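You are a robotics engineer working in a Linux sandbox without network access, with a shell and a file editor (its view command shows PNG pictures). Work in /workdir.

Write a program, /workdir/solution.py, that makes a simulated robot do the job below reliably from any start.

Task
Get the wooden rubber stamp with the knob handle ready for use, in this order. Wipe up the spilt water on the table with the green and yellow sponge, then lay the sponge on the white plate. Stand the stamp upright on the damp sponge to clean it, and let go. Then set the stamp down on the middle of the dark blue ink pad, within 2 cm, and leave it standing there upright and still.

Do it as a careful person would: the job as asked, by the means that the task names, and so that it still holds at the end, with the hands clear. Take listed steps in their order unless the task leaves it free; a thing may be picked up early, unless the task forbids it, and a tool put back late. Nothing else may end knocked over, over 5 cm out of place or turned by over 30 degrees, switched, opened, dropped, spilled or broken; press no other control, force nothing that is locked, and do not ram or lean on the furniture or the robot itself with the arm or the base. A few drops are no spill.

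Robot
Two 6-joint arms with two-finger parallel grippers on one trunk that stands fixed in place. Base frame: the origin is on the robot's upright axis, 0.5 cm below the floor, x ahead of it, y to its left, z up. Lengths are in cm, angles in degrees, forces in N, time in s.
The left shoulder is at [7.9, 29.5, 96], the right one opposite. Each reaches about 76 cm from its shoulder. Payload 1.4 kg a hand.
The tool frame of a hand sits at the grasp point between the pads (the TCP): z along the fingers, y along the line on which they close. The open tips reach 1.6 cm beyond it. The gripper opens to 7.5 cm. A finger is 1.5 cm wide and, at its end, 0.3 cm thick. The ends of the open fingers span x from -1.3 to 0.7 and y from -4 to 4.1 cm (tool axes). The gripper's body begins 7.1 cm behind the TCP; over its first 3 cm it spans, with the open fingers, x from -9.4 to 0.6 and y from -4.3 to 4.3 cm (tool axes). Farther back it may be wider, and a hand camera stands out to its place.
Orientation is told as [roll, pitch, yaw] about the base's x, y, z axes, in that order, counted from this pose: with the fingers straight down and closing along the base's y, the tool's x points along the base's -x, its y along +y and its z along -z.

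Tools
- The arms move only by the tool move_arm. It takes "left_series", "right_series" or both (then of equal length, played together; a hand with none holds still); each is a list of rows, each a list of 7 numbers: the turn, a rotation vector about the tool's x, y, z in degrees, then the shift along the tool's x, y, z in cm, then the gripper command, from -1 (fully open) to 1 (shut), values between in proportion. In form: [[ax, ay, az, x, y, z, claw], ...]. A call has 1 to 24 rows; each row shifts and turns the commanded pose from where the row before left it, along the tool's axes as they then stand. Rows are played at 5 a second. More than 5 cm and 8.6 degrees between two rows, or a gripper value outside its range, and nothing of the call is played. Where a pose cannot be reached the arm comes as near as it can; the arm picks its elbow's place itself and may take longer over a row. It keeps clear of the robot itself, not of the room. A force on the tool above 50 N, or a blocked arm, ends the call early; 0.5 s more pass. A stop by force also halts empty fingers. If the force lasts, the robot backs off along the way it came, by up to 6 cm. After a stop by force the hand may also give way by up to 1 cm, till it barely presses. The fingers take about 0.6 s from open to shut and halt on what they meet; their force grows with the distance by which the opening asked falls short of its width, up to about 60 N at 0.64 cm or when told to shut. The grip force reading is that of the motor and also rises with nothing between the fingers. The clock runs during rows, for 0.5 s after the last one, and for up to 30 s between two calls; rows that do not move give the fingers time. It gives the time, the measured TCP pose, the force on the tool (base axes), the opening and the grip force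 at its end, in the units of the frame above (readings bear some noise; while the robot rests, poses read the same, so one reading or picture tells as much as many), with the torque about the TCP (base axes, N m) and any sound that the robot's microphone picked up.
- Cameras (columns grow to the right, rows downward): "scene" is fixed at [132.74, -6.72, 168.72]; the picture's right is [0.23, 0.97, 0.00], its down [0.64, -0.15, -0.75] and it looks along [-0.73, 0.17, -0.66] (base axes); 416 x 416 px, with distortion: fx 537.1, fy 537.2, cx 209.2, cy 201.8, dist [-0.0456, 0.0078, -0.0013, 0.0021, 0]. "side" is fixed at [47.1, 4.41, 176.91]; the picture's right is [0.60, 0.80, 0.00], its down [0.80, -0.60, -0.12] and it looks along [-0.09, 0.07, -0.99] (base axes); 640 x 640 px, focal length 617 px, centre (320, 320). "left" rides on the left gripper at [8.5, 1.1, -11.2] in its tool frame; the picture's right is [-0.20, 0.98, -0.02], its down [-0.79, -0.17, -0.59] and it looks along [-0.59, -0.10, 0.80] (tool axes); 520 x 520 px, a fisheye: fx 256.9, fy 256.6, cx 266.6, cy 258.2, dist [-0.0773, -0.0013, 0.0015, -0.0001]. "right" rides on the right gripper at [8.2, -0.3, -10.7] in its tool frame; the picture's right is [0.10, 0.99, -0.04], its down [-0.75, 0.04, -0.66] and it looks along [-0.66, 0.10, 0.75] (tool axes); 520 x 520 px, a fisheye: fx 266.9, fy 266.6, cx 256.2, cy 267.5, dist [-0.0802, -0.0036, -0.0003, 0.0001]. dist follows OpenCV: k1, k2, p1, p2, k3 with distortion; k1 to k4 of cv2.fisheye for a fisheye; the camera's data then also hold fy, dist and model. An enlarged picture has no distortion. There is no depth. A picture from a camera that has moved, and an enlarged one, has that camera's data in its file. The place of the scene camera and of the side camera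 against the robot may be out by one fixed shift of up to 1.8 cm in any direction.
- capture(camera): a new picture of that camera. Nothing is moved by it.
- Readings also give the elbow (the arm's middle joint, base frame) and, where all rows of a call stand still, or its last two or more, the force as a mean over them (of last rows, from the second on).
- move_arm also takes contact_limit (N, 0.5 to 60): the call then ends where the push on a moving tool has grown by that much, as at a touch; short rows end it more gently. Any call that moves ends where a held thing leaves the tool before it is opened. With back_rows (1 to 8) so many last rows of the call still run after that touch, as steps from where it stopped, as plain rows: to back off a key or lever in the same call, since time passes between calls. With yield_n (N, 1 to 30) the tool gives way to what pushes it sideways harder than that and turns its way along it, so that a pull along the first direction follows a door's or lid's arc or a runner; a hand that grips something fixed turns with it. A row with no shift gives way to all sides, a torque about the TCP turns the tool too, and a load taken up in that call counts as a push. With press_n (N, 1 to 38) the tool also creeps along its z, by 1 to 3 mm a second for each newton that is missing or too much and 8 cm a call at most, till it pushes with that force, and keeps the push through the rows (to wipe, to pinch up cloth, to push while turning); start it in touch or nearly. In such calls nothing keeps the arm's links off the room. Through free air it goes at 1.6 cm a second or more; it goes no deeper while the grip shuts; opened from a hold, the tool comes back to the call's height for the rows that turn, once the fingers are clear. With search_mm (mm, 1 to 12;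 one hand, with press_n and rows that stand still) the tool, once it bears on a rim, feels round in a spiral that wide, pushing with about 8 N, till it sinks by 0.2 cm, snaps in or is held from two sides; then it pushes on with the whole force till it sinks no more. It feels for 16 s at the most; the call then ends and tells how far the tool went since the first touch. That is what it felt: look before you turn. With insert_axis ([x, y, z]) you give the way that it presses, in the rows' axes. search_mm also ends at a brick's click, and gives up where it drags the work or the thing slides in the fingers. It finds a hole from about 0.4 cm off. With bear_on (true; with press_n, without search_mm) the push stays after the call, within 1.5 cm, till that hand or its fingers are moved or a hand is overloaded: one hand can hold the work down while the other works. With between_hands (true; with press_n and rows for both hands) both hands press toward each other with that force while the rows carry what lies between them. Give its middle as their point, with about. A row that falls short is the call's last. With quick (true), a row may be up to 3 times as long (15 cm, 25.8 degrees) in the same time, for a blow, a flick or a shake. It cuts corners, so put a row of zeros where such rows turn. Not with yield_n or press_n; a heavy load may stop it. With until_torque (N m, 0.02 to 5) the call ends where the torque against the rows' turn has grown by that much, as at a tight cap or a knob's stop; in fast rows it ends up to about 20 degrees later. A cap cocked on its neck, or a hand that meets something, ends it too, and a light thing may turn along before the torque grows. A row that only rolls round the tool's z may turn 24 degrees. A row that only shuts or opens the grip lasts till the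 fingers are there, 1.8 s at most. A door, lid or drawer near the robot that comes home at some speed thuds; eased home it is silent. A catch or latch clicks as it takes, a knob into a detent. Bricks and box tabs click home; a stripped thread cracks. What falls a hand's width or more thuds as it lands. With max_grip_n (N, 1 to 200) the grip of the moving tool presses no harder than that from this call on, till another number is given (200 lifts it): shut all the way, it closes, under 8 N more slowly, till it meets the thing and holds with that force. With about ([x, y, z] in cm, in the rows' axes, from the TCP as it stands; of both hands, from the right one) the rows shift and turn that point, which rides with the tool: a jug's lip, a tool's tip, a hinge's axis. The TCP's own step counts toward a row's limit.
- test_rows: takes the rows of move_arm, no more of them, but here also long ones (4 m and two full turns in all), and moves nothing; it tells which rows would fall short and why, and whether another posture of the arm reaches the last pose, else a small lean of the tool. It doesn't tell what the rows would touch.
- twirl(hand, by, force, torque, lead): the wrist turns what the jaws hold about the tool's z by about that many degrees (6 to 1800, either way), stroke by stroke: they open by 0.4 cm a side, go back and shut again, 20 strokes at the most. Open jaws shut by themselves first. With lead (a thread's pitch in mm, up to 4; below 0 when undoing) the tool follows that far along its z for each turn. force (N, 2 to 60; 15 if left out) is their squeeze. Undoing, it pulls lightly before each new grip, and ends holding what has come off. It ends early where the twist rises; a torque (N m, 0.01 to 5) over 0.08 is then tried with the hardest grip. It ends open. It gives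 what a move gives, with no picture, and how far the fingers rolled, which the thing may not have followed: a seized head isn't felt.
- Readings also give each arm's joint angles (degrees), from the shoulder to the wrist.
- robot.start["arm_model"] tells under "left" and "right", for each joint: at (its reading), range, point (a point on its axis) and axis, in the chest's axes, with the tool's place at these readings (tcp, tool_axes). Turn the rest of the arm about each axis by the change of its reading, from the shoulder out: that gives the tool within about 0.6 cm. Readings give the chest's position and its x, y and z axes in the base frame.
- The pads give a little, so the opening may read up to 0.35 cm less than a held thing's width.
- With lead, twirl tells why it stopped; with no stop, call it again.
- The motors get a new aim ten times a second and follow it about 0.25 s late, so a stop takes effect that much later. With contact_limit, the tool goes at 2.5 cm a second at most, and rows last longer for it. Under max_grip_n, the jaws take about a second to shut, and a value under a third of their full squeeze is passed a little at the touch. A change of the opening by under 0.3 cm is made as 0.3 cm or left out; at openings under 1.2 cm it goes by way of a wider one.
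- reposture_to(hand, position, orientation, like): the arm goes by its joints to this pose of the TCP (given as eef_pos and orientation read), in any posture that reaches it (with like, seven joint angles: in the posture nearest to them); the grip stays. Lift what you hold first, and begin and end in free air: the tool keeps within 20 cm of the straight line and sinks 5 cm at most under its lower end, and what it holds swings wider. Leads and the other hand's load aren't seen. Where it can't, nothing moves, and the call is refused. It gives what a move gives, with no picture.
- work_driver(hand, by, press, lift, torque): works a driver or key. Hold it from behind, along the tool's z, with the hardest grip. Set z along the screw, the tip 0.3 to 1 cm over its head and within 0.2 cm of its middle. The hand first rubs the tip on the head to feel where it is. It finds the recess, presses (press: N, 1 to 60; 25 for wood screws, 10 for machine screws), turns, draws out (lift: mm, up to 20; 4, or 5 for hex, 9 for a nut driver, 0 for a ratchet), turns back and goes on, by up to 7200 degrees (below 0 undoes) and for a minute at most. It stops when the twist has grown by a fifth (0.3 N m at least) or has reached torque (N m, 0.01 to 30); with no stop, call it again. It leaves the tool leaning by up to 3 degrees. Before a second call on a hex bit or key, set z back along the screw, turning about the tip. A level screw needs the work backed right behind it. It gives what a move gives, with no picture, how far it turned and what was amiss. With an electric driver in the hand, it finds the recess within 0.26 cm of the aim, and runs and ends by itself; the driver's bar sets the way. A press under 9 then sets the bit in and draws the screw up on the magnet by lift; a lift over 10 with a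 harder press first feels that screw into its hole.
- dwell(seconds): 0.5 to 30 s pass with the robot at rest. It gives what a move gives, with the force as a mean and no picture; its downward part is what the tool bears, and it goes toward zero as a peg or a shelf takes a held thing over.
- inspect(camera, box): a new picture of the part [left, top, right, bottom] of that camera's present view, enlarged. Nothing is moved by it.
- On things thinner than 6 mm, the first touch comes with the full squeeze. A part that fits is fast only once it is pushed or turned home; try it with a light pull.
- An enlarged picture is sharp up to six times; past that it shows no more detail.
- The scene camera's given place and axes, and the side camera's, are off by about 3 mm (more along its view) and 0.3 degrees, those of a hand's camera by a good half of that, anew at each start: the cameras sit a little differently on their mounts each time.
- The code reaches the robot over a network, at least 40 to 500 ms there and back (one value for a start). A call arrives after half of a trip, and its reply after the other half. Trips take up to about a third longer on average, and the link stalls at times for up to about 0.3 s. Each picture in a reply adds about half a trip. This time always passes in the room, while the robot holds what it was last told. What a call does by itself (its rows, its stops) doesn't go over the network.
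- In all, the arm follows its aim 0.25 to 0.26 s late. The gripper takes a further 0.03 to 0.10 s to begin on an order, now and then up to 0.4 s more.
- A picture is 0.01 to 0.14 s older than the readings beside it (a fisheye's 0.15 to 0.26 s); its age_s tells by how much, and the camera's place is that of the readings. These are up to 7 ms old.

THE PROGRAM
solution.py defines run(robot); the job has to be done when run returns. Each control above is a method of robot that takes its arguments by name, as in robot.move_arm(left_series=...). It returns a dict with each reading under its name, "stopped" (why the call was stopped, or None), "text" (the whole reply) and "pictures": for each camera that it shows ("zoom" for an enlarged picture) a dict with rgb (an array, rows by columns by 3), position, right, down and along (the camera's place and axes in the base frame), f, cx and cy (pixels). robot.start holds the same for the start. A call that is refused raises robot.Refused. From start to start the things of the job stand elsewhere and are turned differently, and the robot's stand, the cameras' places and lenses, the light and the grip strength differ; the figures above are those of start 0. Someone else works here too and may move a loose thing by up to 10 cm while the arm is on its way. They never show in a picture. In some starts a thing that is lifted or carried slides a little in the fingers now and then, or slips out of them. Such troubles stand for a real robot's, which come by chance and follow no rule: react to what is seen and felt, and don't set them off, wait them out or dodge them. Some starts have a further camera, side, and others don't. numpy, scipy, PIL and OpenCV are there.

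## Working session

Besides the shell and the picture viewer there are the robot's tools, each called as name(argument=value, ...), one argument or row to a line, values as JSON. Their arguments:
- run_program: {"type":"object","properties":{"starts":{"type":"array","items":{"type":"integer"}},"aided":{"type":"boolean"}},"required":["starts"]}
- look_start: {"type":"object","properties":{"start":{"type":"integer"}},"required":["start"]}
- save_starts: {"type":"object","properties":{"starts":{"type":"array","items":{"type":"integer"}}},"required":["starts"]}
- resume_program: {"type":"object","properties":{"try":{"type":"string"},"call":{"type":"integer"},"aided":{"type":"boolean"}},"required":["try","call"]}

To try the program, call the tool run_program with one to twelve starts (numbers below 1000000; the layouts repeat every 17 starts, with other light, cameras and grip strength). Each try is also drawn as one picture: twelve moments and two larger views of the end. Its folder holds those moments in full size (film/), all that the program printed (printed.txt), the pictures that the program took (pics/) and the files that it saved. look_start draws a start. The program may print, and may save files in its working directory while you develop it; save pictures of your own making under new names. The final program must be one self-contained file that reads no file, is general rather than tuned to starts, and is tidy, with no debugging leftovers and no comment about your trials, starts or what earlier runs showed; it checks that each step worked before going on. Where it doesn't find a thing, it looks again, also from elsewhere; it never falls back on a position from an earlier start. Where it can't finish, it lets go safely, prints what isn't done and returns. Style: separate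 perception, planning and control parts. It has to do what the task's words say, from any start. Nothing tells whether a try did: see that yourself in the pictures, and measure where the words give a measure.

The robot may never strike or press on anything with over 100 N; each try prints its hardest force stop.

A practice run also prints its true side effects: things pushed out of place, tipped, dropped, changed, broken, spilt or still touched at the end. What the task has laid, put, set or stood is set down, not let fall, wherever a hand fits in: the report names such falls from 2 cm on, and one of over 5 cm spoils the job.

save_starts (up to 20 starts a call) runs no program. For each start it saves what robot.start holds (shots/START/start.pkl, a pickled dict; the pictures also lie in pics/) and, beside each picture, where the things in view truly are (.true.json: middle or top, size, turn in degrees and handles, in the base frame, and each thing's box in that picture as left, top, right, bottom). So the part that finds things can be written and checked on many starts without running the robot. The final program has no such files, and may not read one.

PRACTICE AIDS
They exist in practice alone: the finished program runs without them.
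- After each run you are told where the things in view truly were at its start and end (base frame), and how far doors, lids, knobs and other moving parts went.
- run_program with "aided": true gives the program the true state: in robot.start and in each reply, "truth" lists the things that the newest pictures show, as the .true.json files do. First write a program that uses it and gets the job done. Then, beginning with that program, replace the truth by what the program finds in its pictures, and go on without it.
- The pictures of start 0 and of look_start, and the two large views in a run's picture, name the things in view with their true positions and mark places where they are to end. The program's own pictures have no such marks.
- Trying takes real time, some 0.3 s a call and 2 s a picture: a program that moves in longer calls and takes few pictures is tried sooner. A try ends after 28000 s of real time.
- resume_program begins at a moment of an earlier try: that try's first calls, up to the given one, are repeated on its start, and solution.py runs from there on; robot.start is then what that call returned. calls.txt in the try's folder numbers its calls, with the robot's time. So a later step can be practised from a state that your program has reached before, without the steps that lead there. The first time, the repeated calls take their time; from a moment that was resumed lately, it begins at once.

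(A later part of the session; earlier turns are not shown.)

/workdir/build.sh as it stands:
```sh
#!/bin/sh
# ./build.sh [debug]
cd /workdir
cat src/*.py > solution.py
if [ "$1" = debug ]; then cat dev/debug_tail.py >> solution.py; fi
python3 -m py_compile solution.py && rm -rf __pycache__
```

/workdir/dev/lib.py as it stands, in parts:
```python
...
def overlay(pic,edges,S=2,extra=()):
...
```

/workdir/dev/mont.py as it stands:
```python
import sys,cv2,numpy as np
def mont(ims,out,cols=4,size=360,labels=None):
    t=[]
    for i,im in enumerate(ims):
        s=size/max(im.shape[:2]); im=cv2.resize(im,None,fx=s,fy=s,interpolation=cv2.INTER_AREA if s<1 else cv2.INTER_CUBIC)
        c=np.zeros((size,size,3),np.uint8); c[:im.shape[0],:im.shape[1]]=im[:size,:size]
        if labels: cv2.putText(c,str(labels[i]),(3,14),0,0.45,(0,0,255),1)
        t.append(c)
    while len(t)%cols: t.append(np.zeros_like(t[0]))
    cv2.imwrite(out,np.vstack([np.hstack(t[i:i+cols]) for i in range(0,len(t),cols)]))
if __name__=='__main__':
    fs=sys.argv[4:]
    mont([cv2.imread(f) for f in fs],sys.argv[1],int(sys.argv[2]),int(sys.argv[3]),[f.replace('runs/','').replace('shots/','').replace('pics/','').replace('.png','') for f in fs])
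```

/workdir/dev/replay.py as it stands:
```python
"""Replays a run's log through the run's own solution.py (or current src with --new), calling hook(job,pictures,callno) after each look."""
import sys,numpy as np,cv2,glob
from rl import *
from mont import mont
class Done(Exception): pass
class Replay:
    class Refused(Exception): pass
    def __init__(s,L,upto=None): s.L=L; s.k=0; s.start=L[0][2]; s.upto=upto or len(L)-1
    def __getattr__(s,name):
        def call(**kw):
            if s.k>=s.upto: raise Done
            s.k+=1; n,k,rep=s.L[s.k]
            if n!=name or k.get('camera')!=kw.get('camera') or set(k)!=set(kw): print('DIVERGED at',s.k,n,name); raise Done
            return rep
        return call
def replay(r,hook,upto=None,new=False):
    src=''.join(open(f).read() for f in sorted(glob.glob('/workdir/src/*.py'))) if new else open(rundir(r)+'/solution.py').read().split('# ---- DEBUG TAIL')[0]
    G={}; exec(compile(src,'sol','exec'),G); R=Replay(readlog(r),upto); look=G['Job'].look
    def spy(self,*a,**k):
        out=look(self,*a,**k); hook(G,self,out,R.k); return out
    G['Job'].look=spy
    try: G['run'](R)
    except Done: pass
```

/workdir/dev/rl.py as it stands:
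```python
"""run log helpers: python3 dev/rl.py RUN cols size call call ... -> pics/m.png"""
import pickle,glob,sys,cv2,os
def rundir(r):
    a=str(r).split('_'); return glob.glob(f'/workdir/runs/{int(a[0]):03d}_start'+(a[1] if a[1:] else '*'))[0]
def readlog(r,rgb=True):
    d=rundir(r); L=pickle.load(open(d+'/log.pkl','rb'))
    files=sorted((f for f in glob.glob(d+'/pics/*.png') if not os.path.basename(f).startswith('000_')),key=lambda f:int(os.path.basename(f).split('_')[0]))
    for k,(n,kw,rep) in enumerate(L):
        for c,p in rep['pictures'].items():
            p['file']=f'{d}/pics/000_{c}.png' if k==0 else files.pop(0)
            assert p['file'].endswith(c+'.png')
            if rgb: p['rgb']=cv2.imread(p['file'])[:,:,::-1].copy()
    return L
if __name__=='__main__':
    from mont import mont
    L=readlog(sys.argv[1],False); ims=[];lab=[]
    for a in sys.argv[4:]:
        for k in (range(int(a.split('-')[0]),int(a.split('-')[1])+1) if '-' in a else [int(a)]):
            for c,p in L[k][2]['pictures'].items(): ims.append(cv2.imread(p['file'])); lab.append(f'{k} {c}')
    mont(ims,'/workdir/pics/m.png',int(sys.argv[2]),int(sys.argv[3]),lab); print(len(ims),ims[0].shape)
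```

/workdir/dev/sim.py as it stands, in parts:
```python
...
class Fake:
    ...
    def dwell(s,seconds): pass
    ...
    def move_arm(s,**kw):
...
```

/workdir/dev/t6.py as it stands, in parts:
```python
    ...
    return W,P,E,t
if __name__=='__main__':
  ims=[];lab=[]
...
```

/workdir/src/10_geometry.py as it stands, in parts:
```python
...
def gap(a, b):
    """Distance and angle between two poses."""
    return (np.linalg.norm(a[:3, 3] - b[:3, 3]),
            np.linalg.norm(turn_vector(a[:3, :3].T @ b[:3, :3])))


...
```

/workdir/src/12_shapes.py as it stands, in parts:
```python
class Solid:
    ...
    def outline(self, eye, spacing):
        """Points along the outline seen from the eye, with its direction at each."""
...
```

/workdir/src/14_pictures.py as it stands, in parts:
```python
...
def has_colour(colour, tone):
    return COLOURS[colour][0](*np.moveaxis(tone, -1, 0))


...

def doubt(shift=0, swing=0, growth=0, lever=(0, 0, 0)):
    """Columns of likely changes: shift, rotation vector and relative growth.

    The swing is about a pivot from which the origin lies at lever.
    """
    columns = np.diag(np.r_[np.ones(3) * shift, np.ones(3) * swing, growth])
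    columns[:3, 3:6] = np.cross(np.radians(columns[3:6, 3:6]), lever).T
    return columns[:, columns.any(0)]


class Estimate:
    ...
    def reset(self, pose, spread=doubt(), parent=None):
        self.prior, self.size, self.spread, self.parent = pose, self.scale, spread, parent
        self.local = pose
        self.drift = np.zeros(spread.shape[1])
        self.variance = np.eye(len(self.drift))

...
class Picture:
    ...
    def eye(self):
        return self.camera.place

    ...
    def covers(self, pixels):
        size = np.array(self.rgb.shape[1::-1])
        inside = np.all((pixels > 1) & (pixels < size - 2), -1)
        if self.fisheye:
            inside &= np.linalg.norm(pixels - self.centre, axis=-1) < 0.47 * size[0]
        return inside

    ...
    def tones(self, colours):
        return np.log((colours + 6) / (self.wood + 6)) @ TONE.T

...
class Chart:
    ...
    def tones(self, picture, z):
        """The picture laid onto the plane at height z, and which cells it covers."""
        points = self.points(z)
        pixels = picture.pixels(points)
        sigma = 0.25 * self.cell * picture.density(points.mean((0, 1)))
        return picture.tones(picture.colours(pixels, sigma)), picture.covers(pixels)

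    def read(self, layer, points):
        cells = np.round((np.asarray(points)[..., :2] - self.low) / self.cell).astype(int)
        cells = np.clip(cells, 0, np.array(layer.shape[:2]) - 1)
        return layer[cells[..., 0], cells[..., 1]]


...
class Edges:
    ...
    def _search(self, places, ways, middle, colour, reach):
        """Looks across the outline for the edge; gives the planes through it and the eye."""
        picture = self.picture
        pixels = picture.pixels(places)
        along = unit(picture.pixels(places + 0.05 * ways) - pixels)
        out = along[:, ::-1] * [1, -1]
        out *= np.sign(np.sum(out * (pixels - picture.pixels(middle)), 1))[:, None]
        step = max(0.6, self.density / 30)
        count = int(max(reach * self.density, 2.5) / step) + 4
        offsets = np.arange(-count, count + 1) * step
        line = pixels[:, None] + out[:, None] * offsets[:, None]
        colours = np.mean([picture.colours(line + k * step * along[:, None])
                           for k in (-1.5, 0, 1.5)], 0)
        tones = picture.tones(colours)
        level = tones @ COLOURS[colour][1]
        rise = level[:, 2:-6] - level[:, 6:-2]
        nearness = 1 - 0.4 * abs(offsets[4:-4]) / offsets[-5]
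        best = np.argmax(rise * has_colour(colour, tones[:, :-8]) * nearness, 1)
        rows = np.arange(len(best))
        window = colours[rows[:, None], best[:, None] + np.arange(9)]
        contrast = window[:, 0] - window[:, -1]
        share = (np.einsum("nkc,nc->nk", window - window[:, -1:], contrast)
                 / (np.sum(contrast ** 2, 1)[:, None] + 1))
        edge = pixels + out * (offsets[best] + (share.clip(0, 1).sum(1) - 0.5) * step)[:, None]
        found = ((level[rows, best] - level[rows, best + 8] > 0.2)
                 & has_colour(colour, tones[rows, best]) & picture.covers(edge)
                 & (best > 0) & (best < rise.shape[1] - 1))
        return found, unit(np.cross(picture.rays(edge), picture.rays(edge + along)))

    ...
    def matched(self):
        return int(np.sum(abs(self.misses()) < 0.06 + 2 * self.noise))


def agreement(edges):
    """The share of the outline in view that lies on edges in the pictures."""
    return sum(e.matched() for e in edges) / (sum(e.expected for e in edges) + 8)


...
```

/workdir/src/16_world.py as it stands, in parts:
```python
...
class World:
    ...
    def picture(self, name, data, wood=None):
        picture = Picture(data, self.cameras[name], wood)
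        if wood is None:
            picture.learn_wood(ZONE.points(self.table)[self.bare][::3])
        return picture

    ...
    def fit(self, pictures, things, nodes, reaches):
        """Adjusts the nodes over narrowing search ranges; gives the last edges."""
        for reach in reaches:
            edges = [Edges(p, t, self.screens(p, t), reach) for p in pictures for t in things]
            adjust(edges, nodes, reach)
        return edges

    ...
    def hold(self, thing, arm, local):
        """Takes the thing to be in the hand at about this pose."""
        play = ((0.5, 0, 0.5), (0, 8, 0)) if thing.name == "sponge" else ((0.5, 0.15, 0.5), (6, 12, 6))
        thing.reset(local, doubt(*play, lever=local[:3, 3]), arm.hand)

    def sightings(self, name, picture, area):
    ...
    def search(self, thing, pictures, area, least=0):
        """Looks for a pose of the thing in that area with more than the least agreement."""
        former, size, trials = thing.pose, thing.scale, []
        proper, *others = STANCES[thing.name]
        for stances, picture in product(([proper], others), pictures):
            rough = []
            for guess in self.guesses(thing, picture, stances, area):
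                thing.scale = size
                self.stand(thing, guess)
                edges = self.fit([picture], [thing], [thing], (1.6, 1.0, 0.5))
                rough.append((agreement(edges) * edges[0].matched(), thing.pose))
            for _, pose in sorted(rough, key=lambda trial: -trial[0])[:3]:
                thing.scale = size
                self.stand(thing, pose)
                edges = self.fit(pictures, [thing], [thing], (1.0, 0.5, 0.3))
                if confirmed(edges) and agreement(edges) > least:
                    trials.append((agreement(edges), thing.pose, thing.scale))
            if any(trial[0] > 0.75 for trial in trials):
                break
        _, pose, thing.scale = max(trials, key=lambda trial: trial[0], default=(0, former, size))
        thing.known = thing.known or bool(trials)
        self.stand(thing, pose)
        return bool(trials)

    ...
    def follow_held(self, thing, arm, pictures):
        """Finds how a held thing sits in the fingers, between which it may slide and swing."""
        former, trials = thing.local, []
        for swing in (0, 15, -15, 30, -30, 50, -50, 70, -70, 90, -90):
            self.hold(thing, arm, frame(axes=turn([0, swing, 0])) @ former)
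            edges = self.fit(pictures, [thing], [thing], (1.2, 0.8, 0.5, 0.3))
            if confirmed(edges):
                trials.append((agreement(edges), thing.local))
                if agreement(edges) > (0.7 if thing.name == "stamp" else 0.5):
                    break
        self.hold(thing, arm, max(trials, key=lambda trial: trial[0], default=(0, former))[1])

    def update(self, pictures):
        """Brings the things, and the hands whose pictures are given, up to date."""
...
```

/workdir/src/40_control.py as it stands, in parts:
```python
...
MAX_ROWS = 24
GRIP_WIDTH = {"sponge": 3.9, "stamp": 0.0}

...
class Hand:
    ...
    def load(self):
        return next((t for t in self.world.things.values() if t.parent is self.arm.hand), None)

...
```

View /workdir/pics/m.png

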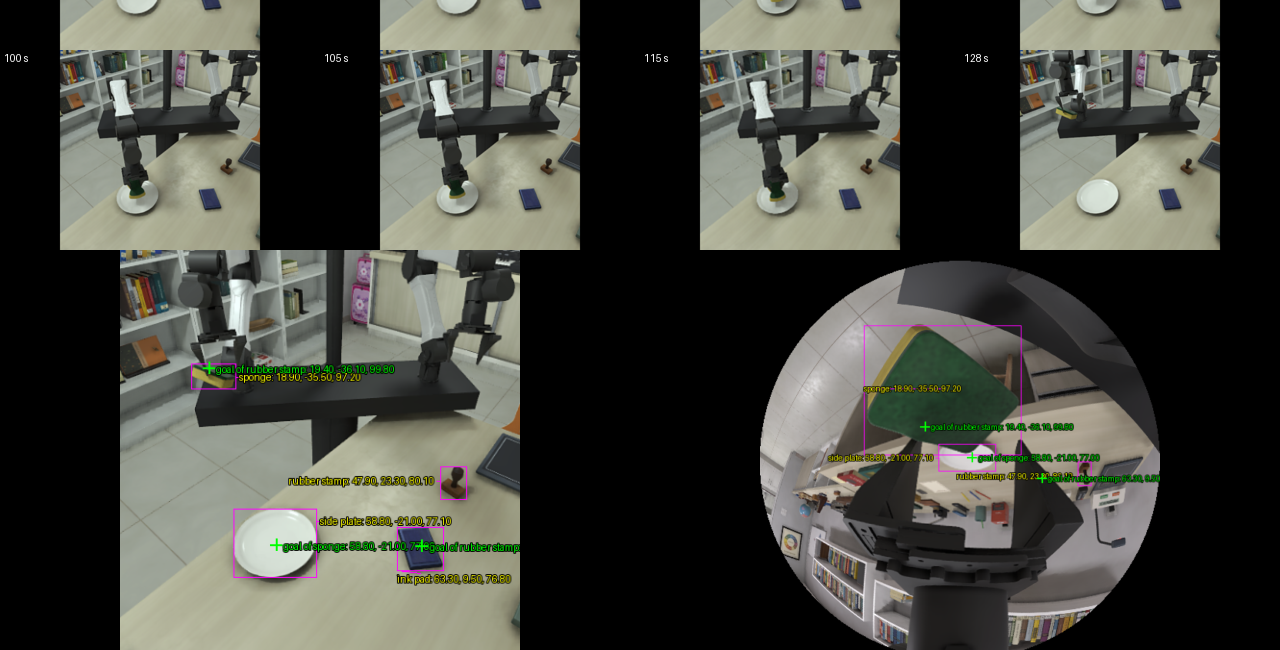

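```bash
cd /workdir && python3 - <<'E'
import pickle
L=pickle.load(open('runs/010_start111/log.pkl','rb')); print(L[85][1]); print(L[83][2]['right_orientation'])
E
sed -n 12,36p runs/010_start111/debug.txt | cut -c1-150
cat > solution.py <<'E'
import numpy as np
from scipy.spatial.transform import Rotation
def run(robot):
    r=robot.dwell(seconds=0.5)
    R=Rotation.from_euler('xyz',r['right_orientation'],degrees=True).as_matrix()@np.diag([-1.,1,-1])
    def go(d,w,n=3):
        r=robot.move_arm(right_series=[[0,0,0,*(R.T@np.array(d,float)/n),1-w/3.75]]*n); print(r['right_eef_pos'],r['right_opening'],r['right_finger_force'],r['stopped'])
    def pics():
        robot.inspect(camera='right',box=[150,130,400,380])
    pics()
    for w in (5.5,7.5): go([0,0,0],w); pics()
    for k in range(3): go([-0.4,0,2.3],7.5); pics()
E
```

```text
{'camera': 'scene', 'box': [105, 245, 217, 357]}
[0.8, -25.2, 7.0]
34 t26 r wipe>take>creep><genexpr> n3 p[45.23  1.59 80.26] e[0.22 0.26 0.66] T27 F[1.3, 1.7, 1.3] o7.49 g0.1 
35 t28 r wipe>take>creep><genexpr> n4 p[45.14  1.35 79.17] e[0.15 0.36 0.67] T28 F[-3.9, -2.5, 0.3] o7.49 g0.1 
36 t29 r wipe>take>creep><genexpr> n2 p[45.15  1.26 78.98] e[0.14 0.35 0.67] T28 F[3.0, 3.3, 1.0] o7.49 g0.0 
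37 t36 r wipe>take>grip n6 p[45.01  1.22 78.87] e[-0.    0.31  0.56] T28 F[-2.3, -1.85, 0.75] o5.25 g4.4 stopped in row 4 (right hand): the held thing
38 t37 r wipe>take>grip n2 p[45.    1.23 78.87] e[-0.01  0.01  0.  ] T28 F[0.66, 0.93, 0.63] o3.73 g8.6 stopped in row 2 (right hand): the held thing 
39 t38 r wipe>take>grip n2 p[44.98  1.25 78.87] e[-0.02  0.02  0.  ] T28 F[-0.98, -1.02, 0.64] o3.73 g8.3 
40 t40 r wipe>take>lift>raise_aim n5 p[44.7   1.02 81.56] e[-0.3  -0.21 -0.81] T28 F[-4.5, -4.1, -1.3] o3.73 g8.1 
   look 45: pla 0.94 | pad 0.85 | spo* UNSEEN 0.29 [44.8  2.1 80.5] z2.5 tilt 1/ | sta 0.96 cpu 1.2
46 t46 r wipe>travel><genexpr> n13 p[36.12 10.46 81.56] e[-0.03 -0.43 -0.54] T20 F[7.8, 9.5, -1.3] o3.73 g8.1 
47 t49 r wipe>travel><genexpr> n13 p[28.3  19.77 81.38] e[ 0.21 -0.27 -0.06] T27 F[0.3, 0.3, 0.3] o3.73 g8.0 
   look 52: pla 0.96 | pad 0.82 | spo* 0.56 [28.3 20.5 79.8] z1.9 tilt 1/ | sta 0.96 cpu 0.6
53 t52 r wipe>move><genexpr> n6 p[28.76 20.76 79.17] e[0.32 0.03 1.62] T27 F[-5.2, -12.8, 4.4] o3.73 g8.9 
54 t55 r wipe>move><genexpr> n12 p[36.11 17.64 78.98] e[-0.5   1.58  1.41] T27 F[-3.3, -0.4, 3.4] o3.73 g9.0 
55 t58 r wipe>move><genexpr> n11 p[29.89 21.21 79.27] e[1.45 0.48 1.72] T27 F[-0.9, -8.5, 3.2] o3.73 g8.2 
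56 t61 r wipe>move><genexpr> n11 p[36.44 17.34 79.11] e[-0.17  1.28  1.54] T27 F[-4.8, -3.8, 3.0] o3.73 g8.8 
57 t64 r wipe>move><genexpr> n11 p[29.82 21.12 79.27] e[1.38 0.39 1.72] T27 F[-1.5, -6.1, 2.3] o3.73 g8.3 
58 t66 r wipe>lift>raise_aim n7 p[28.66 20.1  82.27] e[ 0.22 -0.63 -1.05] T27 F[0.6, -0.8, -2.4] o3.73 g7.6 
   look 63: pla 0.96 | pad 0.84 | spo* 0.58 [28.6 20.9 80.6] z2.6 tilt 1/ | sta 0.96 cpu 0.6
64 t72 r wipe>carry>travel><genexpr> n17 p[43.89 -0.59 81.64] e[-0.25 -0.08 -0.83] T26 F[3.1, 4.4, -1.4] o3.73 g8.1 
65 t76 r wipe>carry>travel><genexpr> n17 p[ 59.11 -20.64  82.93] e[-0.05  0.19  0.21] T27 F[-10.3, -1.4, -0.6] o3.73 g8.1 
   look 71: pla 0.88 | pad 0.87 | spo* 0.49 [ 58.7 -19.1  81.8] z3.7 tilt 2/ | sta 0.97 cpu 1.4
   water left 0 shown 1.0 puddle [32.41 19.07 76.31] 35.25
72 t80 r set_down>carry>travel><genexpr> n3 p[ 58.83 -21.09  82.52] e[-0.07  0.23  0.42] T25 F[-7.3, -0.9, -0.2] o3.73 g8.2 
   look 77: pla 0.97 | pad 0.84 | spo* UNSEEN 0.38 [ 58.4 -19.6  81.4] z3.4 tilt 1/ | sta 0.95 cpu 1.3
78 t84 r set_down>move><genexpr> n4 p[ 59.1  -21.05  81.56] e[0.18 0.27 0.75] T25 F[-1.1, 0.1, 1.4] o3.73 g7.6 
```

resume_program(
  try="010_start111",
  call=88,
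)

```text
start 111: the program ran to its end; ended at 101 s after 12 calls; force stops 0; side effects: none; picture: runs/011_start111/film.png
truly, at the start (base frame, cm): sponge middle [45.1, 1.4, 77.7]; side plate middle [58.8, -21.0, 77.1], turned -180.0 degrees; rubber stamp middle [47.9, 23.3, 80.1], turned 33.0 degrees; ink pad middle [63.3, 9.5, 76.8], turned 179.0 degrees
truly, at the end (base frame, cm): sponge middle [58.9, -21.3, 78.3]; side plate middle [58.8, -21.0, 77.1], turned -180.0 degrees; rubber stamp middle [47.9, 23.3, 80.1], turned 33.0 degrees; ink pad middle [63.3, 9.5, 76.8], turned 179.0 degrees; bookplate card middle [95.8, -24.2, 76.1], turned -46.0 degrees; pencil middle [93.4, -0.6, 76.4], turned -34.0 degrees; pencil middle [96.3, -3.8, 76.4], turned -46.0 degrees
truly, parts that move: pedestal pen drawer slides from 0 (shut) to 380 (open) mm: 0 at the start, 0 to 0 on the way, 0 at the end; pedestal bindery drawer slides from 0 (shut) to 380 (open) mm: 0 at the start, 0 to 0 on the way, 0 at the end
[59.08, -21.3, 78.93] 5.54 4.3 None
[59.06, -21.33, 78.83] 7.46 0.0 None
[58.06, -21.41, 79.19] 7.46 0.0 None
[57.76, -21.46, 81.5] 7.46 0.0 None
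[57.48, -21.52, 84.17] 7.46 0.2 None
```

```bash
cd /workdir/dev && python3 - <<'E'
import cv2,glob
from mont import mont
F=sorted(glob.glob('/workdir/runs/011_start111/pics/*zoom.png'))[-6:]
mont([cv2.imread(f) for f in F],'/workdir/pics/m.png',3,380,list(range(6)))
E
```

```text
(no output)
```

View /workdir/pics/m.png

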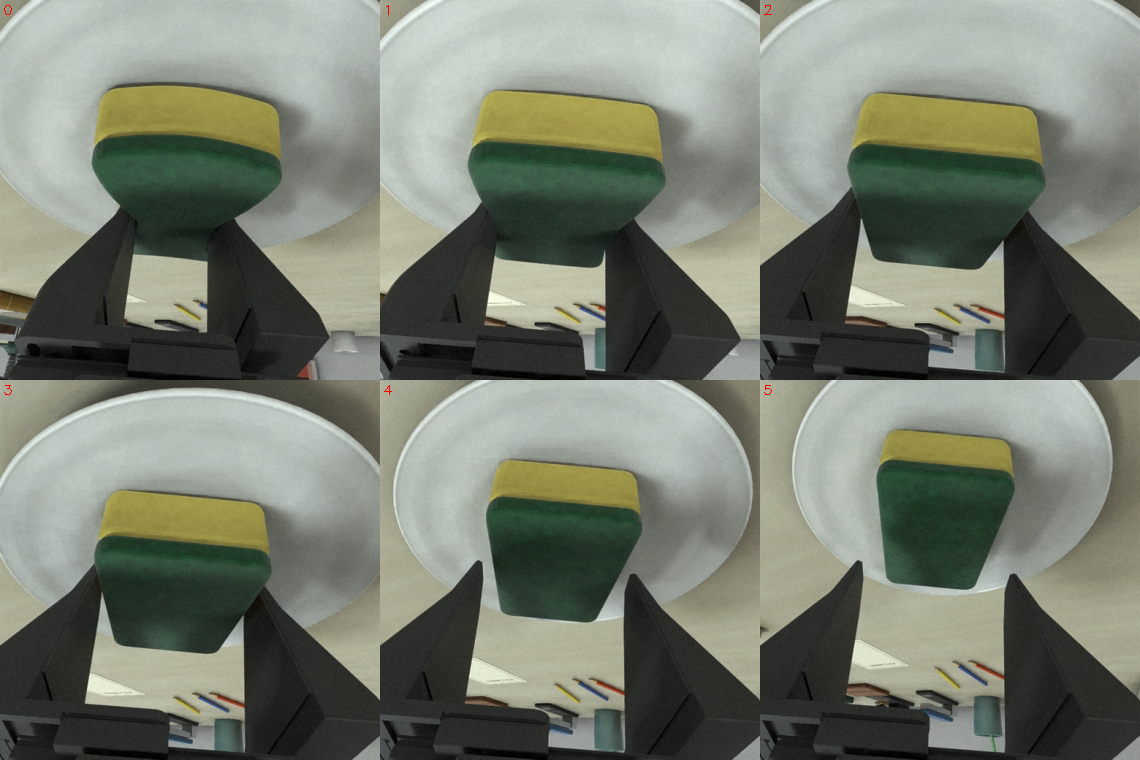

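```bash
cd /workdir && cat > solution.py <<'E'
import numpy as np
from scipy.spatial.transform import Rotation
def run(robot):
    r=robot.dwell(seconds=0.5)
    R=Rotation.from_euler('xyz',r['right_orientation'],degrees=True).as_matrix()@np.diag([-1.,1,-1])
    def show(r): print(r['right_eef_pos'],r['right_force'],r['right_opening'],r['right_finger_force'],r['stopped'])
    def go(d,w=7.5,n=5):
        show(robot.move_arm(right_series=[[0,0,0,*(R.T@np.array(d,float)/n),1-w/3.75]]*n))
    def pics():
        robot.inspect(camera='right',box=[120,90,430,400]); robot.inspect(camera='scene',box=[105,235,217,347])
    pics()
    go([1.2,0,-7.6],n=8); pics()
    up=R[2]
    show(robot.move_arm(right_series=[[*(up*a),0,0,0,-1] for a in (5,5,-5,-5,-5,-5,5,5)]))
    go([-1.2,0,7.6],n=8); pics()
E
```

```text
(no output)
```

resume_program(
  try="010_start111",
  call=135,
)

```text
start 111: the program ran to its end; ended at 133 s after 10 calls; force stops 0; side effects: sponge is still touched; picture: runs/012_start111/film.png
truly, at the start (base frame, cm): sponge middle [45.1, 1.4, 77.7]; side plate middle [58.8, -21.0, 77.1], turned -180.0 degrees; rubber stamp middle [47.9, 23.3, 80.1], turned 33.0 degrees; ink pad middle [63.3, 9.5, 76.8], turned 179.0 degrees
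truly, at the end (base frame, cm): sponge middle [55.4, -24.7, 83.2]; side plate middle [58.8, -21.0, 77.1], turned -180.0 degrees; rubber stamp middle [47.9, 23.3, 80.1], turned 33.0 degrees; ink pad middle [63.3, 9.5, 76.8], turned 179.0 degrees; bookplate card middle [95.8, -24.2, 76.1], turned -46.0 degrees; pencil middle [93.4, -0.6, 76.4], turned -34.0 degrees; pencil middle [96.3, -3.8, 76.4], turned -46.0 degrees
[59.36, -21.49, 80.93] [-1.2, -0.2, 2.3] 7.49 0.2 None
[59.32, -21.57, 80.55] [-6.6, -1.8, 1.1] 7.49 0.3 None
[57.56, -21.81, 86.33] [0.1, 0.3, -1.4] 7.49 0.1 None
```

```bash
cd /workdir/dev && python3 - <<'E'
import cv2,glob
from mont import mont
F=sorted(glob.glob('/workdir/runs/012_start111/pics/*zoom.png'))[-6:]; F=F[::2]+F[1::2]
mont([cv2.imread(f) for f in F],'/workdir/pics/m.png',3,380,list(range(6)))
E
cd ..; ./build.sh
```

```text
(no output)
```

View /workdir/pics/m.png

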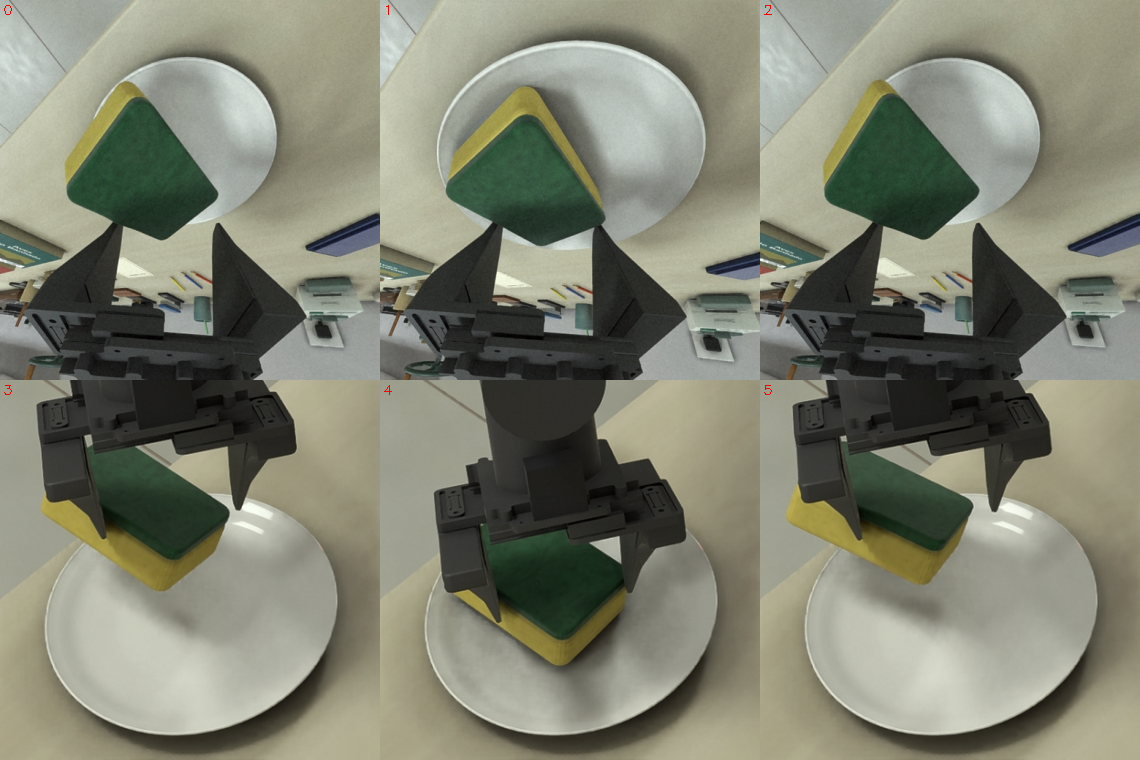

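```bash
cd /workdir/dev && ls ../runs/008*/log.pkl; cat > t19.py <<'E'
import sys,numpy as np,io,contextlib
from replay import *
from multiprocessing import Pool
np.set_printoptions(precision=2,suppress=True,linewidth=200)
V=[(0,2.5,0),(1,2,0),(1,2.6,0),(1,3.2,0),(1,2.6,.15),(1,2.6,.3),(0.85,2.6,.15),(1,2.2,.3)]
def f(r):
    out=[]
    def hook(G,job,pics,k):
        W=job.world; s=job.sponge
        if job.stamp.parent: raise Done
        h=[h for h in job.hands if h.load is s]
        if not h or not any(p.camera is h[0].arm.camera for p in pics) or (r=='10_111' and k>80): return
        arm=h[0].arm; state=dict(s.__dict__); row=[]; x0=G['inverse'](s.local)[0,3]
        for a,w,b in V:
            pinch=1-arm.opening/6.5
            def bent(P):
                x,y,z=P.T
                return np.column_stack([x-b*pinch*(x-x0)*((y/3.25)**2-.5),y*(1-a*pinch*np.exp(-((x-x0)/w)**2)),z])
            for part in s.parts:
                def o(eye,sp,part=part):
                    m,d=type(part).outline(part,eye,sp); return bent(m),G['unit'](bent(m+.1*d)-bent(m))
                part.outline=o
            s.reset(state['local'],G['doubt']((.5,.15,.5),(0,8,2),lever=state['local'][:3,3]),arm.hand)
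            E=W.fit(pics,[s],[s],(1.2,.8,.5,.3)); row.append(G['agreement'](E))
        for part in s.parts: del part.outline
        s.__dict__.update(state); out.append(row)
    with contextlib.redirect_stdout(io.StringIO()): replay(r,hook)
    return r,np.array(out)
if __name__=='__main__':
    for r,o in Pool(2).imap(f,sys.argv[1:]): print(r,len(o),o.mean(0),o.min(0))
E
OMP_NUM_THREADS=1 python3 t19.py 8_0 8_1 8_2 8_7 10_111 10_100 10_105 10_108
```

```text
../runs/008_start0/log.pkl
../runs/008_start1/log.pkl
../runs/008_start15/log.pkl
../runs/008_start2/log.pkl
../runs/008_start6/log.pkl
../runs/008_start7/log.pkl
8_0 9 [0.74 0.81 0.78 0.74 0.79 0.78 0.81 0.81] [0.71 0.75 0.67 0.68 0.75 0.73 0.77 0.74]
8_1 6 [0.79 0.8  0.76 0.72 0.75 0.75 0.78 0.76] [0.73 0.73 0.65 0.65 0.63 0.63 0.68 0.64]
8_2 6 [0.78 0.82 0.81 0.76 0.81 0.79 0.84 0.8 ] [0.74 0.8  0.75 0.72 0.74 0.74 0.77 0.74]
8_7 6 [0.67 0.69 0.68 0.65 0.67 0.65 0.68 0.67] [0.53 0.58 0.59 0.54 0.58 0.57 0.58 0.58]
10_111 5 [0.58 0.7  0.67 0.65 0.75 0.71 0.77 0.73] [0.48 0.62 0.58 0.55 0.7  0.67 0.71 0.7 ]
10_100 6 [0.54 0.66 0.63 0.59 0.67 0.64 0.7  0.67] [0.37 0.48 0.43 0.4  0.48 0.49 0.54 0.55]
10_105 6 [0.59 0.69 0.65 0.64 0.71 0.65 0.72 0.68] [0.56 0.6  0.58 0.59 0.6  0.59 0.63 0.61]
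10_108 9 [0.66 0.8  0.73 0.67 0.78 0.73 0.79 0.73] [0.53 0.73 0.67 0.53 0.68 0.64 0.71 0.66]
```

```bash
cd /workdir/dev && grep -m1 look ../runs/010_start109/debug.txt | cut -c1-200; cat > t14.py <<'E'
import sys,numpy as np
from replay import *
import lib
np.set_printoptions(precision=2,suppress=True,linewidth=200)
ims=[];lab=[]
def hook(G,job,pics,k):
    W=job.world
    if k<int(sys.argv[2]): return
    print('look',k,[(a.side,a.error) for a in W.arms.values() if any(p.camera is a.camera for p in pics)])
    EE=[]
    for n,t in W.things.items():
        E=W.fit(pics,[t],[],(0.3,)); EE+=E
        print('   ',n,t.sure,t.place,round(t.scale,3),' '.join(f'{e.matched()}/{len(e.points)}/{e.expected}' for e in E))
    if str(k) in sys.argv[4:]:
        for p in pics[-2:]: ims.append(lib.overlay(p,EE)); lab.append(k)
replay(sys.argv[1],hook,int(sys.argv[3]))
if ims: mont(ims,'/workdir/pics/m.png',2,750,lab)
E
python3 t14.py 10_109 155 205 178 189
```

```text
   look 18: pla 0.89 [ 46.5 -20.9  77.8] z0.0 tilt 0/ | pad 0.92 [52.4 16.3 77.6] z0.0 tilt 0/ | spo 0.96 [31.8 -8.3 78.5] z0.0 tilt 0/ | sta 0.95 [29.9  8.8 80.8] z0.0 tilt 0/ cpu 0.5
look 157 [('left', array([-0.44,  0.17,  1.08,  3.58, -0.65, -1.74,  1.88, -0.1 , -0.04]))]
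    plate True [ 46.86 -20.85  76.9 ] 1.022 56/56/56 56/56/56 44/44/44 44/44/44 45/45/59
    pad True [52.37 16.34 76.9 ] 0.992 0/0/0 0/0/0 51/51/51 0/0/0 0/0/0
    sponge True [ 46.58 -21.22  77.45] 0.998 69/69/69 69/69/69 29/29/30 30/30/30 68/68/69
    stamp True [ 47.01 -21.12  80.66] 0.985 77/78/78 78/78/78 0/0/0 0/0/0 78/80/94
look 171 [('left', array([-0.47,  0.29,  1.07,  3.82, -0.69, -1.55,  1.97, -0.17, -0.09]))]
    plate True [ 46.86 -20.84  76.9 ] 1.022 55/55/55 41/41/42 48/48/48 48/48/48 52/52/69
    pad True [52.35 16.33 76.9 ] 0.992 0/0/0 0/0/0 57/57/57 0/0/0 0/0/0
    sponge True [ 46.52 -21.19  77.47] 0.998 70/70/70 70/70/70 36/36/37 37/37/37 69/69/70
    stamp True [ 46.51 -20.45  82.25] 0.985 44/44/44 44/44/44 0/0/0 0/0/0 64/66/75
look 178 [('left', array([-0.54,  0.27,  1.93,  2.68,  0.26, -1.6 ,  1.78, -0.59,  0.71]))]
    plate True [ 46.84 -20.87  76.9 ] 1.022 64/64/64 0/0/0 90/90/90 0/0/0 13/15/40
    pad True [52.9  16.65 76.9 ] 0.992 0/0/0 0/0/0 18/19/33 27/28/33 36/39/45
    sponge True [ 46.54 -21.22  77.43] 0.998 85/85/85 0/0/0 65/65/66 0/0/0 29/30/45
    stamp True [52.05 16.34 81.04] 0.985 0/0/0 0/0/0 0/0/0 0/0/0 72/75/75
look 189 [('left', array([-0.36,  0.23,  1.38,  3.  ,  0.46, -1.68,  1.9 , -0.71,  0.67]))]
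    plate True [ 46.84 -20.87  76.9 ] 1.022 64/64/64 0/0/0 90/90/90 0/0/0 9/14/32
    pad True [53.46 16.5  76.9 ] 0.992 0/0/0 0/0/0 17/17/33 29/30/33 24/26/45
    sponge True [ 46.53 -21.22  77.42] 0.998 85/85/85 0/0/0 65/65/66 0/0/0 15/17/34
    stamp True [54.81 15.92 78.99] 0.985 0/0/0 0/0/0 7/8/8 8/8/8 52/65/78
Trying again: the stamp doesn't sit well on the pad
look 194 [('left', array([-0.37,  0.58,  1.53,  2.92, -0.02, -1.18,  2.08, -0.68,  0.47])), ('right', array([ 0.34,  0.06, -0.11,  1.45, -0.05,  2.45,  0.6 , -0.7 , -0.34]))]
    plate True [ 46.84 -20.87  76.9 ] 1.022 64/64/64 90/90/90 15/16/36 72/74/75
    pad True [52.62 16.25 76.9 ] 0.992 0/0/0 38/38/38 40/44/47 43/46/48
    sponge True [ 46.53 -21.21  77.42] 0.998 85/85/85 65/65/66 23/24/41 78/78/84
    stamp True [53.32 16.19 80.46] 0.985 0/0/0 6/6/6 55/72/79 35/44/44
look 200 [('left', array([-0.38,  0.42,  1.65,  3.12,  0.71, -1.4 ,  2.01, -0.66,  0.78]))]
    plate True [ 46.84 -20.87  76.9 ] 1.022 64/64/64 0/0/0 90/90/90 0/0/0 8/9/38
    pad True [53.22 16.57 76.9 ] 0.992 0/0/0 0/0/0 13/13/30 26/26/30 36/40/44
    sponge True [ 46.55 -21.22  77.42] 0.998 85/85/85 0/0/0 65/65/66 0/0/0 17/18/46
    stamp True [52.11 16.78 80.53] 0.985 0/0/0 0/0/0 0/0/0 0/0/0 65/71/81
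```

View /workdir/pics/m.png

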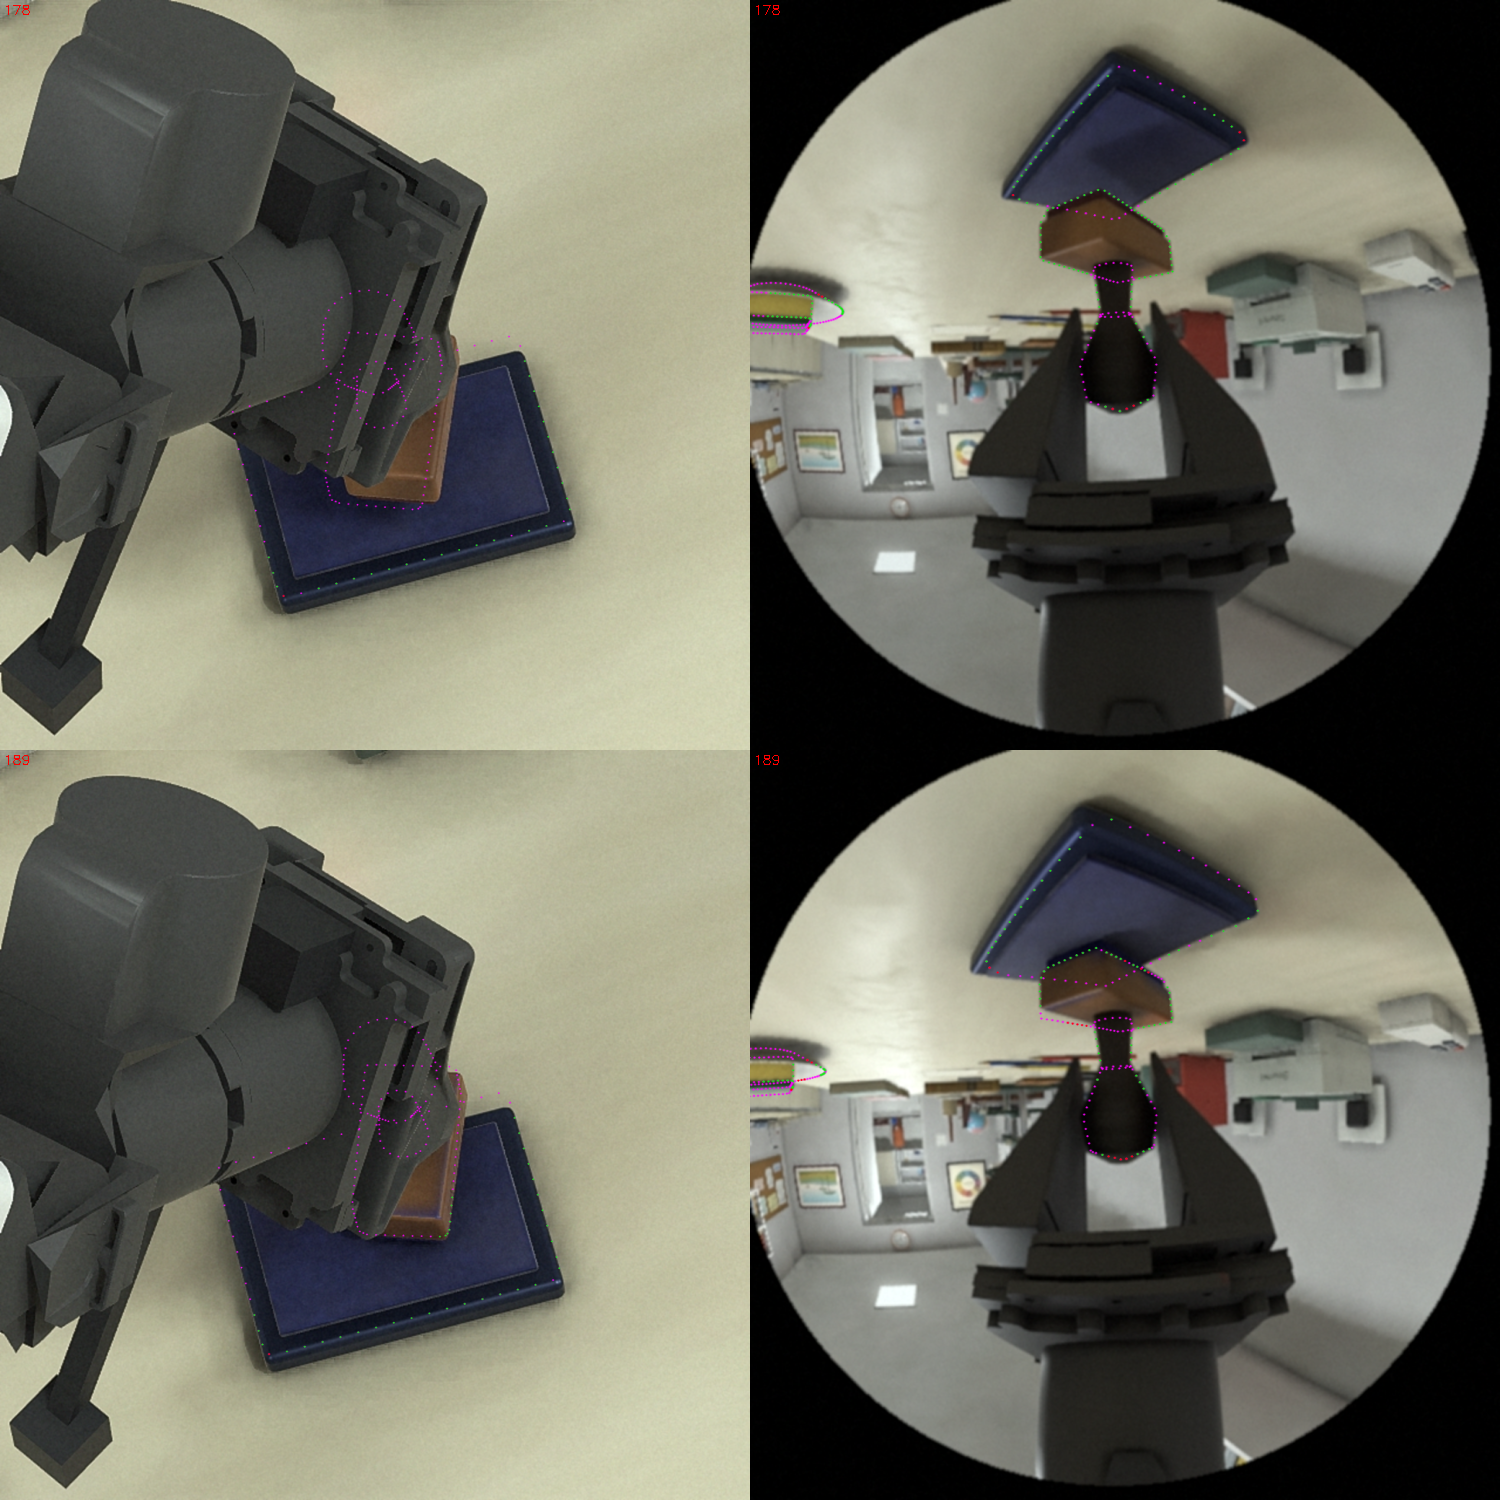

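```bash
cd /workdir && python3 - <<'E'
def sub(f,a,b,n=1):
    s=open(f).read(); assert s.count(a)>=1 and (n==0 or s.count(a)==n),(f,a,s.count(a)); open(f,'w').write(s.replace(a,b))
f='src/14_pictures.py'
sub(f,'''        best = np.argmax(rise * has_colour(colour, tones[:, :-8]) * nearness, 1)
''','''        inside = has_colour(colour, tones)
        best = np.argmax(rise * nearness * inside[:, :-8] * np.where(inside[:, 8:], 0.3, 1), 1)
''')
sub(f,'''                 & has_colour(colour, tones[rows, best]) & picture.covers(edge)
''','''                 & inside[rows, best] & picture.covers(edge)
''')
sub(f,'''def doubt(shift=0, swing=0, growth=0, lever=(0, 0, 0)):''','''def doubt(shift=0, swing=0, growth=0, lever=(0, 0, 0), axes=np.eye(3)):''')
sub(f,'''    The swing is about a pivot from which the origin lies at lever.
    """
    columns = np.diag(np.r_[np.ones(3) * shift, np.ones(3) * swing, growth])
''','''    The swing is about these axes, through a pivot from which the origin lies at lever.
    """
    columns = np.diag(np.r_[np.ones(3) * shift, 0, 0, 0, growth])
    columns[3:6, 3:6] = axes * swing
''')
f='src/16_world.py'
sub(f,'''        play = ((0.5, 0, 0.5), (0, 8, 0)) if thing.name == "sponge" else ((0.5, 0.15, 0.5), (6, 12, 6))
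        thing.reset(local, doubt(*play, lever=local[:3, 3]), arm.hand)
''','''        flat_sided = thing.name == "sponge"
        swing, axes = ((0, 8, 2), local[:3, :3]) if flat_sided else ((6, 12, 6), np.eye(3))
        thing.reset(local, doubt((0.5, 0.15, 0.5), swing, lever=local[:3, 3], axes=axes), arm.hand)
''')
sub(f,'''        former, trials = thing.local, []
        for swing in''','''        former = thing.local
        trials = [(0.42, former)]
        for swing in''')
sub(f,'''                trials.append((agreement(edges), thing.local))
                if agreement(edges) > (0.7 if thing.name == "stamp" else 0.5):
                    break
        self.hold(thing, arm, max(trials, key=lambda trial: trial[0], default=(0, former))[1])
''','''                trials.append((agreement(edges) - 0.002 * gap(thing.local, former)[1], thing.local))
                if trials[-1][0] > (0.7 if thing.name == "stamp" else 0.55):
                    break
        self.hold(thing, arm, max(trials, key=lambda trial: trial[0])[1])
''')
sub('src/40_control.py','"sponge": 3.9','"sponge": 5.0')
E
cd dev; cat > t20.py <<'E'
"""old vs new update on logged looks"""
import sys,numpy as np,io,contextlib,copy,glob
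from replay import *
import lib
from multiprocessing import Pool
np.set_printoptions(precision=2,suppress=True,linewidth=200)
def f(r):
    out=[]
    src=open(rundir(r)+'/solution.py').read().split('# ---- DEBUG TAIL')[0]
    G={}; exec(compile(src,'sol','exec'),G); R=Replay(readlog(r)); upd=G['World'].update
    def spy(W,pics):
        W.cover={}; W2,P2=copy.deepcopy((W,pics)); W2.__class__=lib.World
        for a in W2.arms.values(): a.__class__=lib.Arm
        for p in P2: p.__class__=lib.Picture
        before={n:t.centre for n,t in W.things.items()}; sure={n:t.sure for n,t in W.things.items()}
        upd(W,pics); W2.update(P2)
        for n,t in W.things.items():
            t2=W2.things[n]; E=W.fit(pics,[t],[],(.3,)); E2=W2.fit(P2,[t2],[],(.3,))
            if sum(e.expected for e in E)>50 and sure[n]: out.append((r,R.k,n+'*'*bool(t.parent),G['agreement'](E),lib.agreement(E2),np.linalg.norm(t.centre-before[n]),np.linalg.norm(t2.centre-before[n])))
    G['World'].update=spy
    with contextlib.redirect_stdout(io.StringIO()):
        try: G['run'](R)
        except Done: pass
    return out
if __name__=='__main__':
    A=sum(Pool(2).map(f,sys.argv[1:]),[])
    for n in sorted({a[2] for a in A}):
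        X=np.array([a[3:] for a in A if a[2]==n]); print(n,len(X),X.mean(0).round(3),'low',(X[:,:2]<.65).sum(0),'jumps',(X[:,2:]>.3).sum(0))
    for a in A:
        if abs(a[3]-a[4])>.12 or abs(a[5]-a[6])>.35: print(a[:3],np.array(a[3:]))
E
time OMP_NUM_THREADS=1 python3 t20.py 10_109 10_100 10_102 10_104 10_108 10_113 10_103 10_106
```

```text
pad 224 [0.86 0.87 0.04 0.04] low [2 2] jumps [8 5]
plate 221 [0.9  0.9  0.01 0.01] low [5 5] jumps [1 1]
sponge 155 [0.88 0.88 0.04 0.04] low [0 1] jumps [1 1]
sponge* 57 [0.6  0.64 0.32 0.35] low [39 29] jumps [23 24]
stamp 149 [0.94 0.94 0.02 0.02] low [0 0] jumps [0 0]
stamp* 60 [0.9  0.91 0.33 0.32] low [0 0] jumps [24 23]
('10_109', 43, 'sponge*') [0.56 0.73 0.12 0.64]
('10_109', 50, 'sponge*') [0.57 0.71 0.73 1.12]
('10_109', 178, 'pad') [0.68 0.77 0.63 0.18]
('10_109', 178, 'stamp*') [0.87 0.91 0.69 0.33]
('10_109', 200, 'pad') [0.66 0.7  0.68 0.25]
('10_108', 115, 'sponge*') [0.34 0.6  0.21 0.57]
('10_103', 182, 'stamp*') [0.74 0.92 0.22 0.11]
('10_106', 41, 'sponge*') [0.56 0.7  0.56 0.61]
('10_106', 299, 'pad') [0.67 0.78 0.44 0.05]
real	3m15.761s
user	5m49.357s
sys	0m1.327s
```

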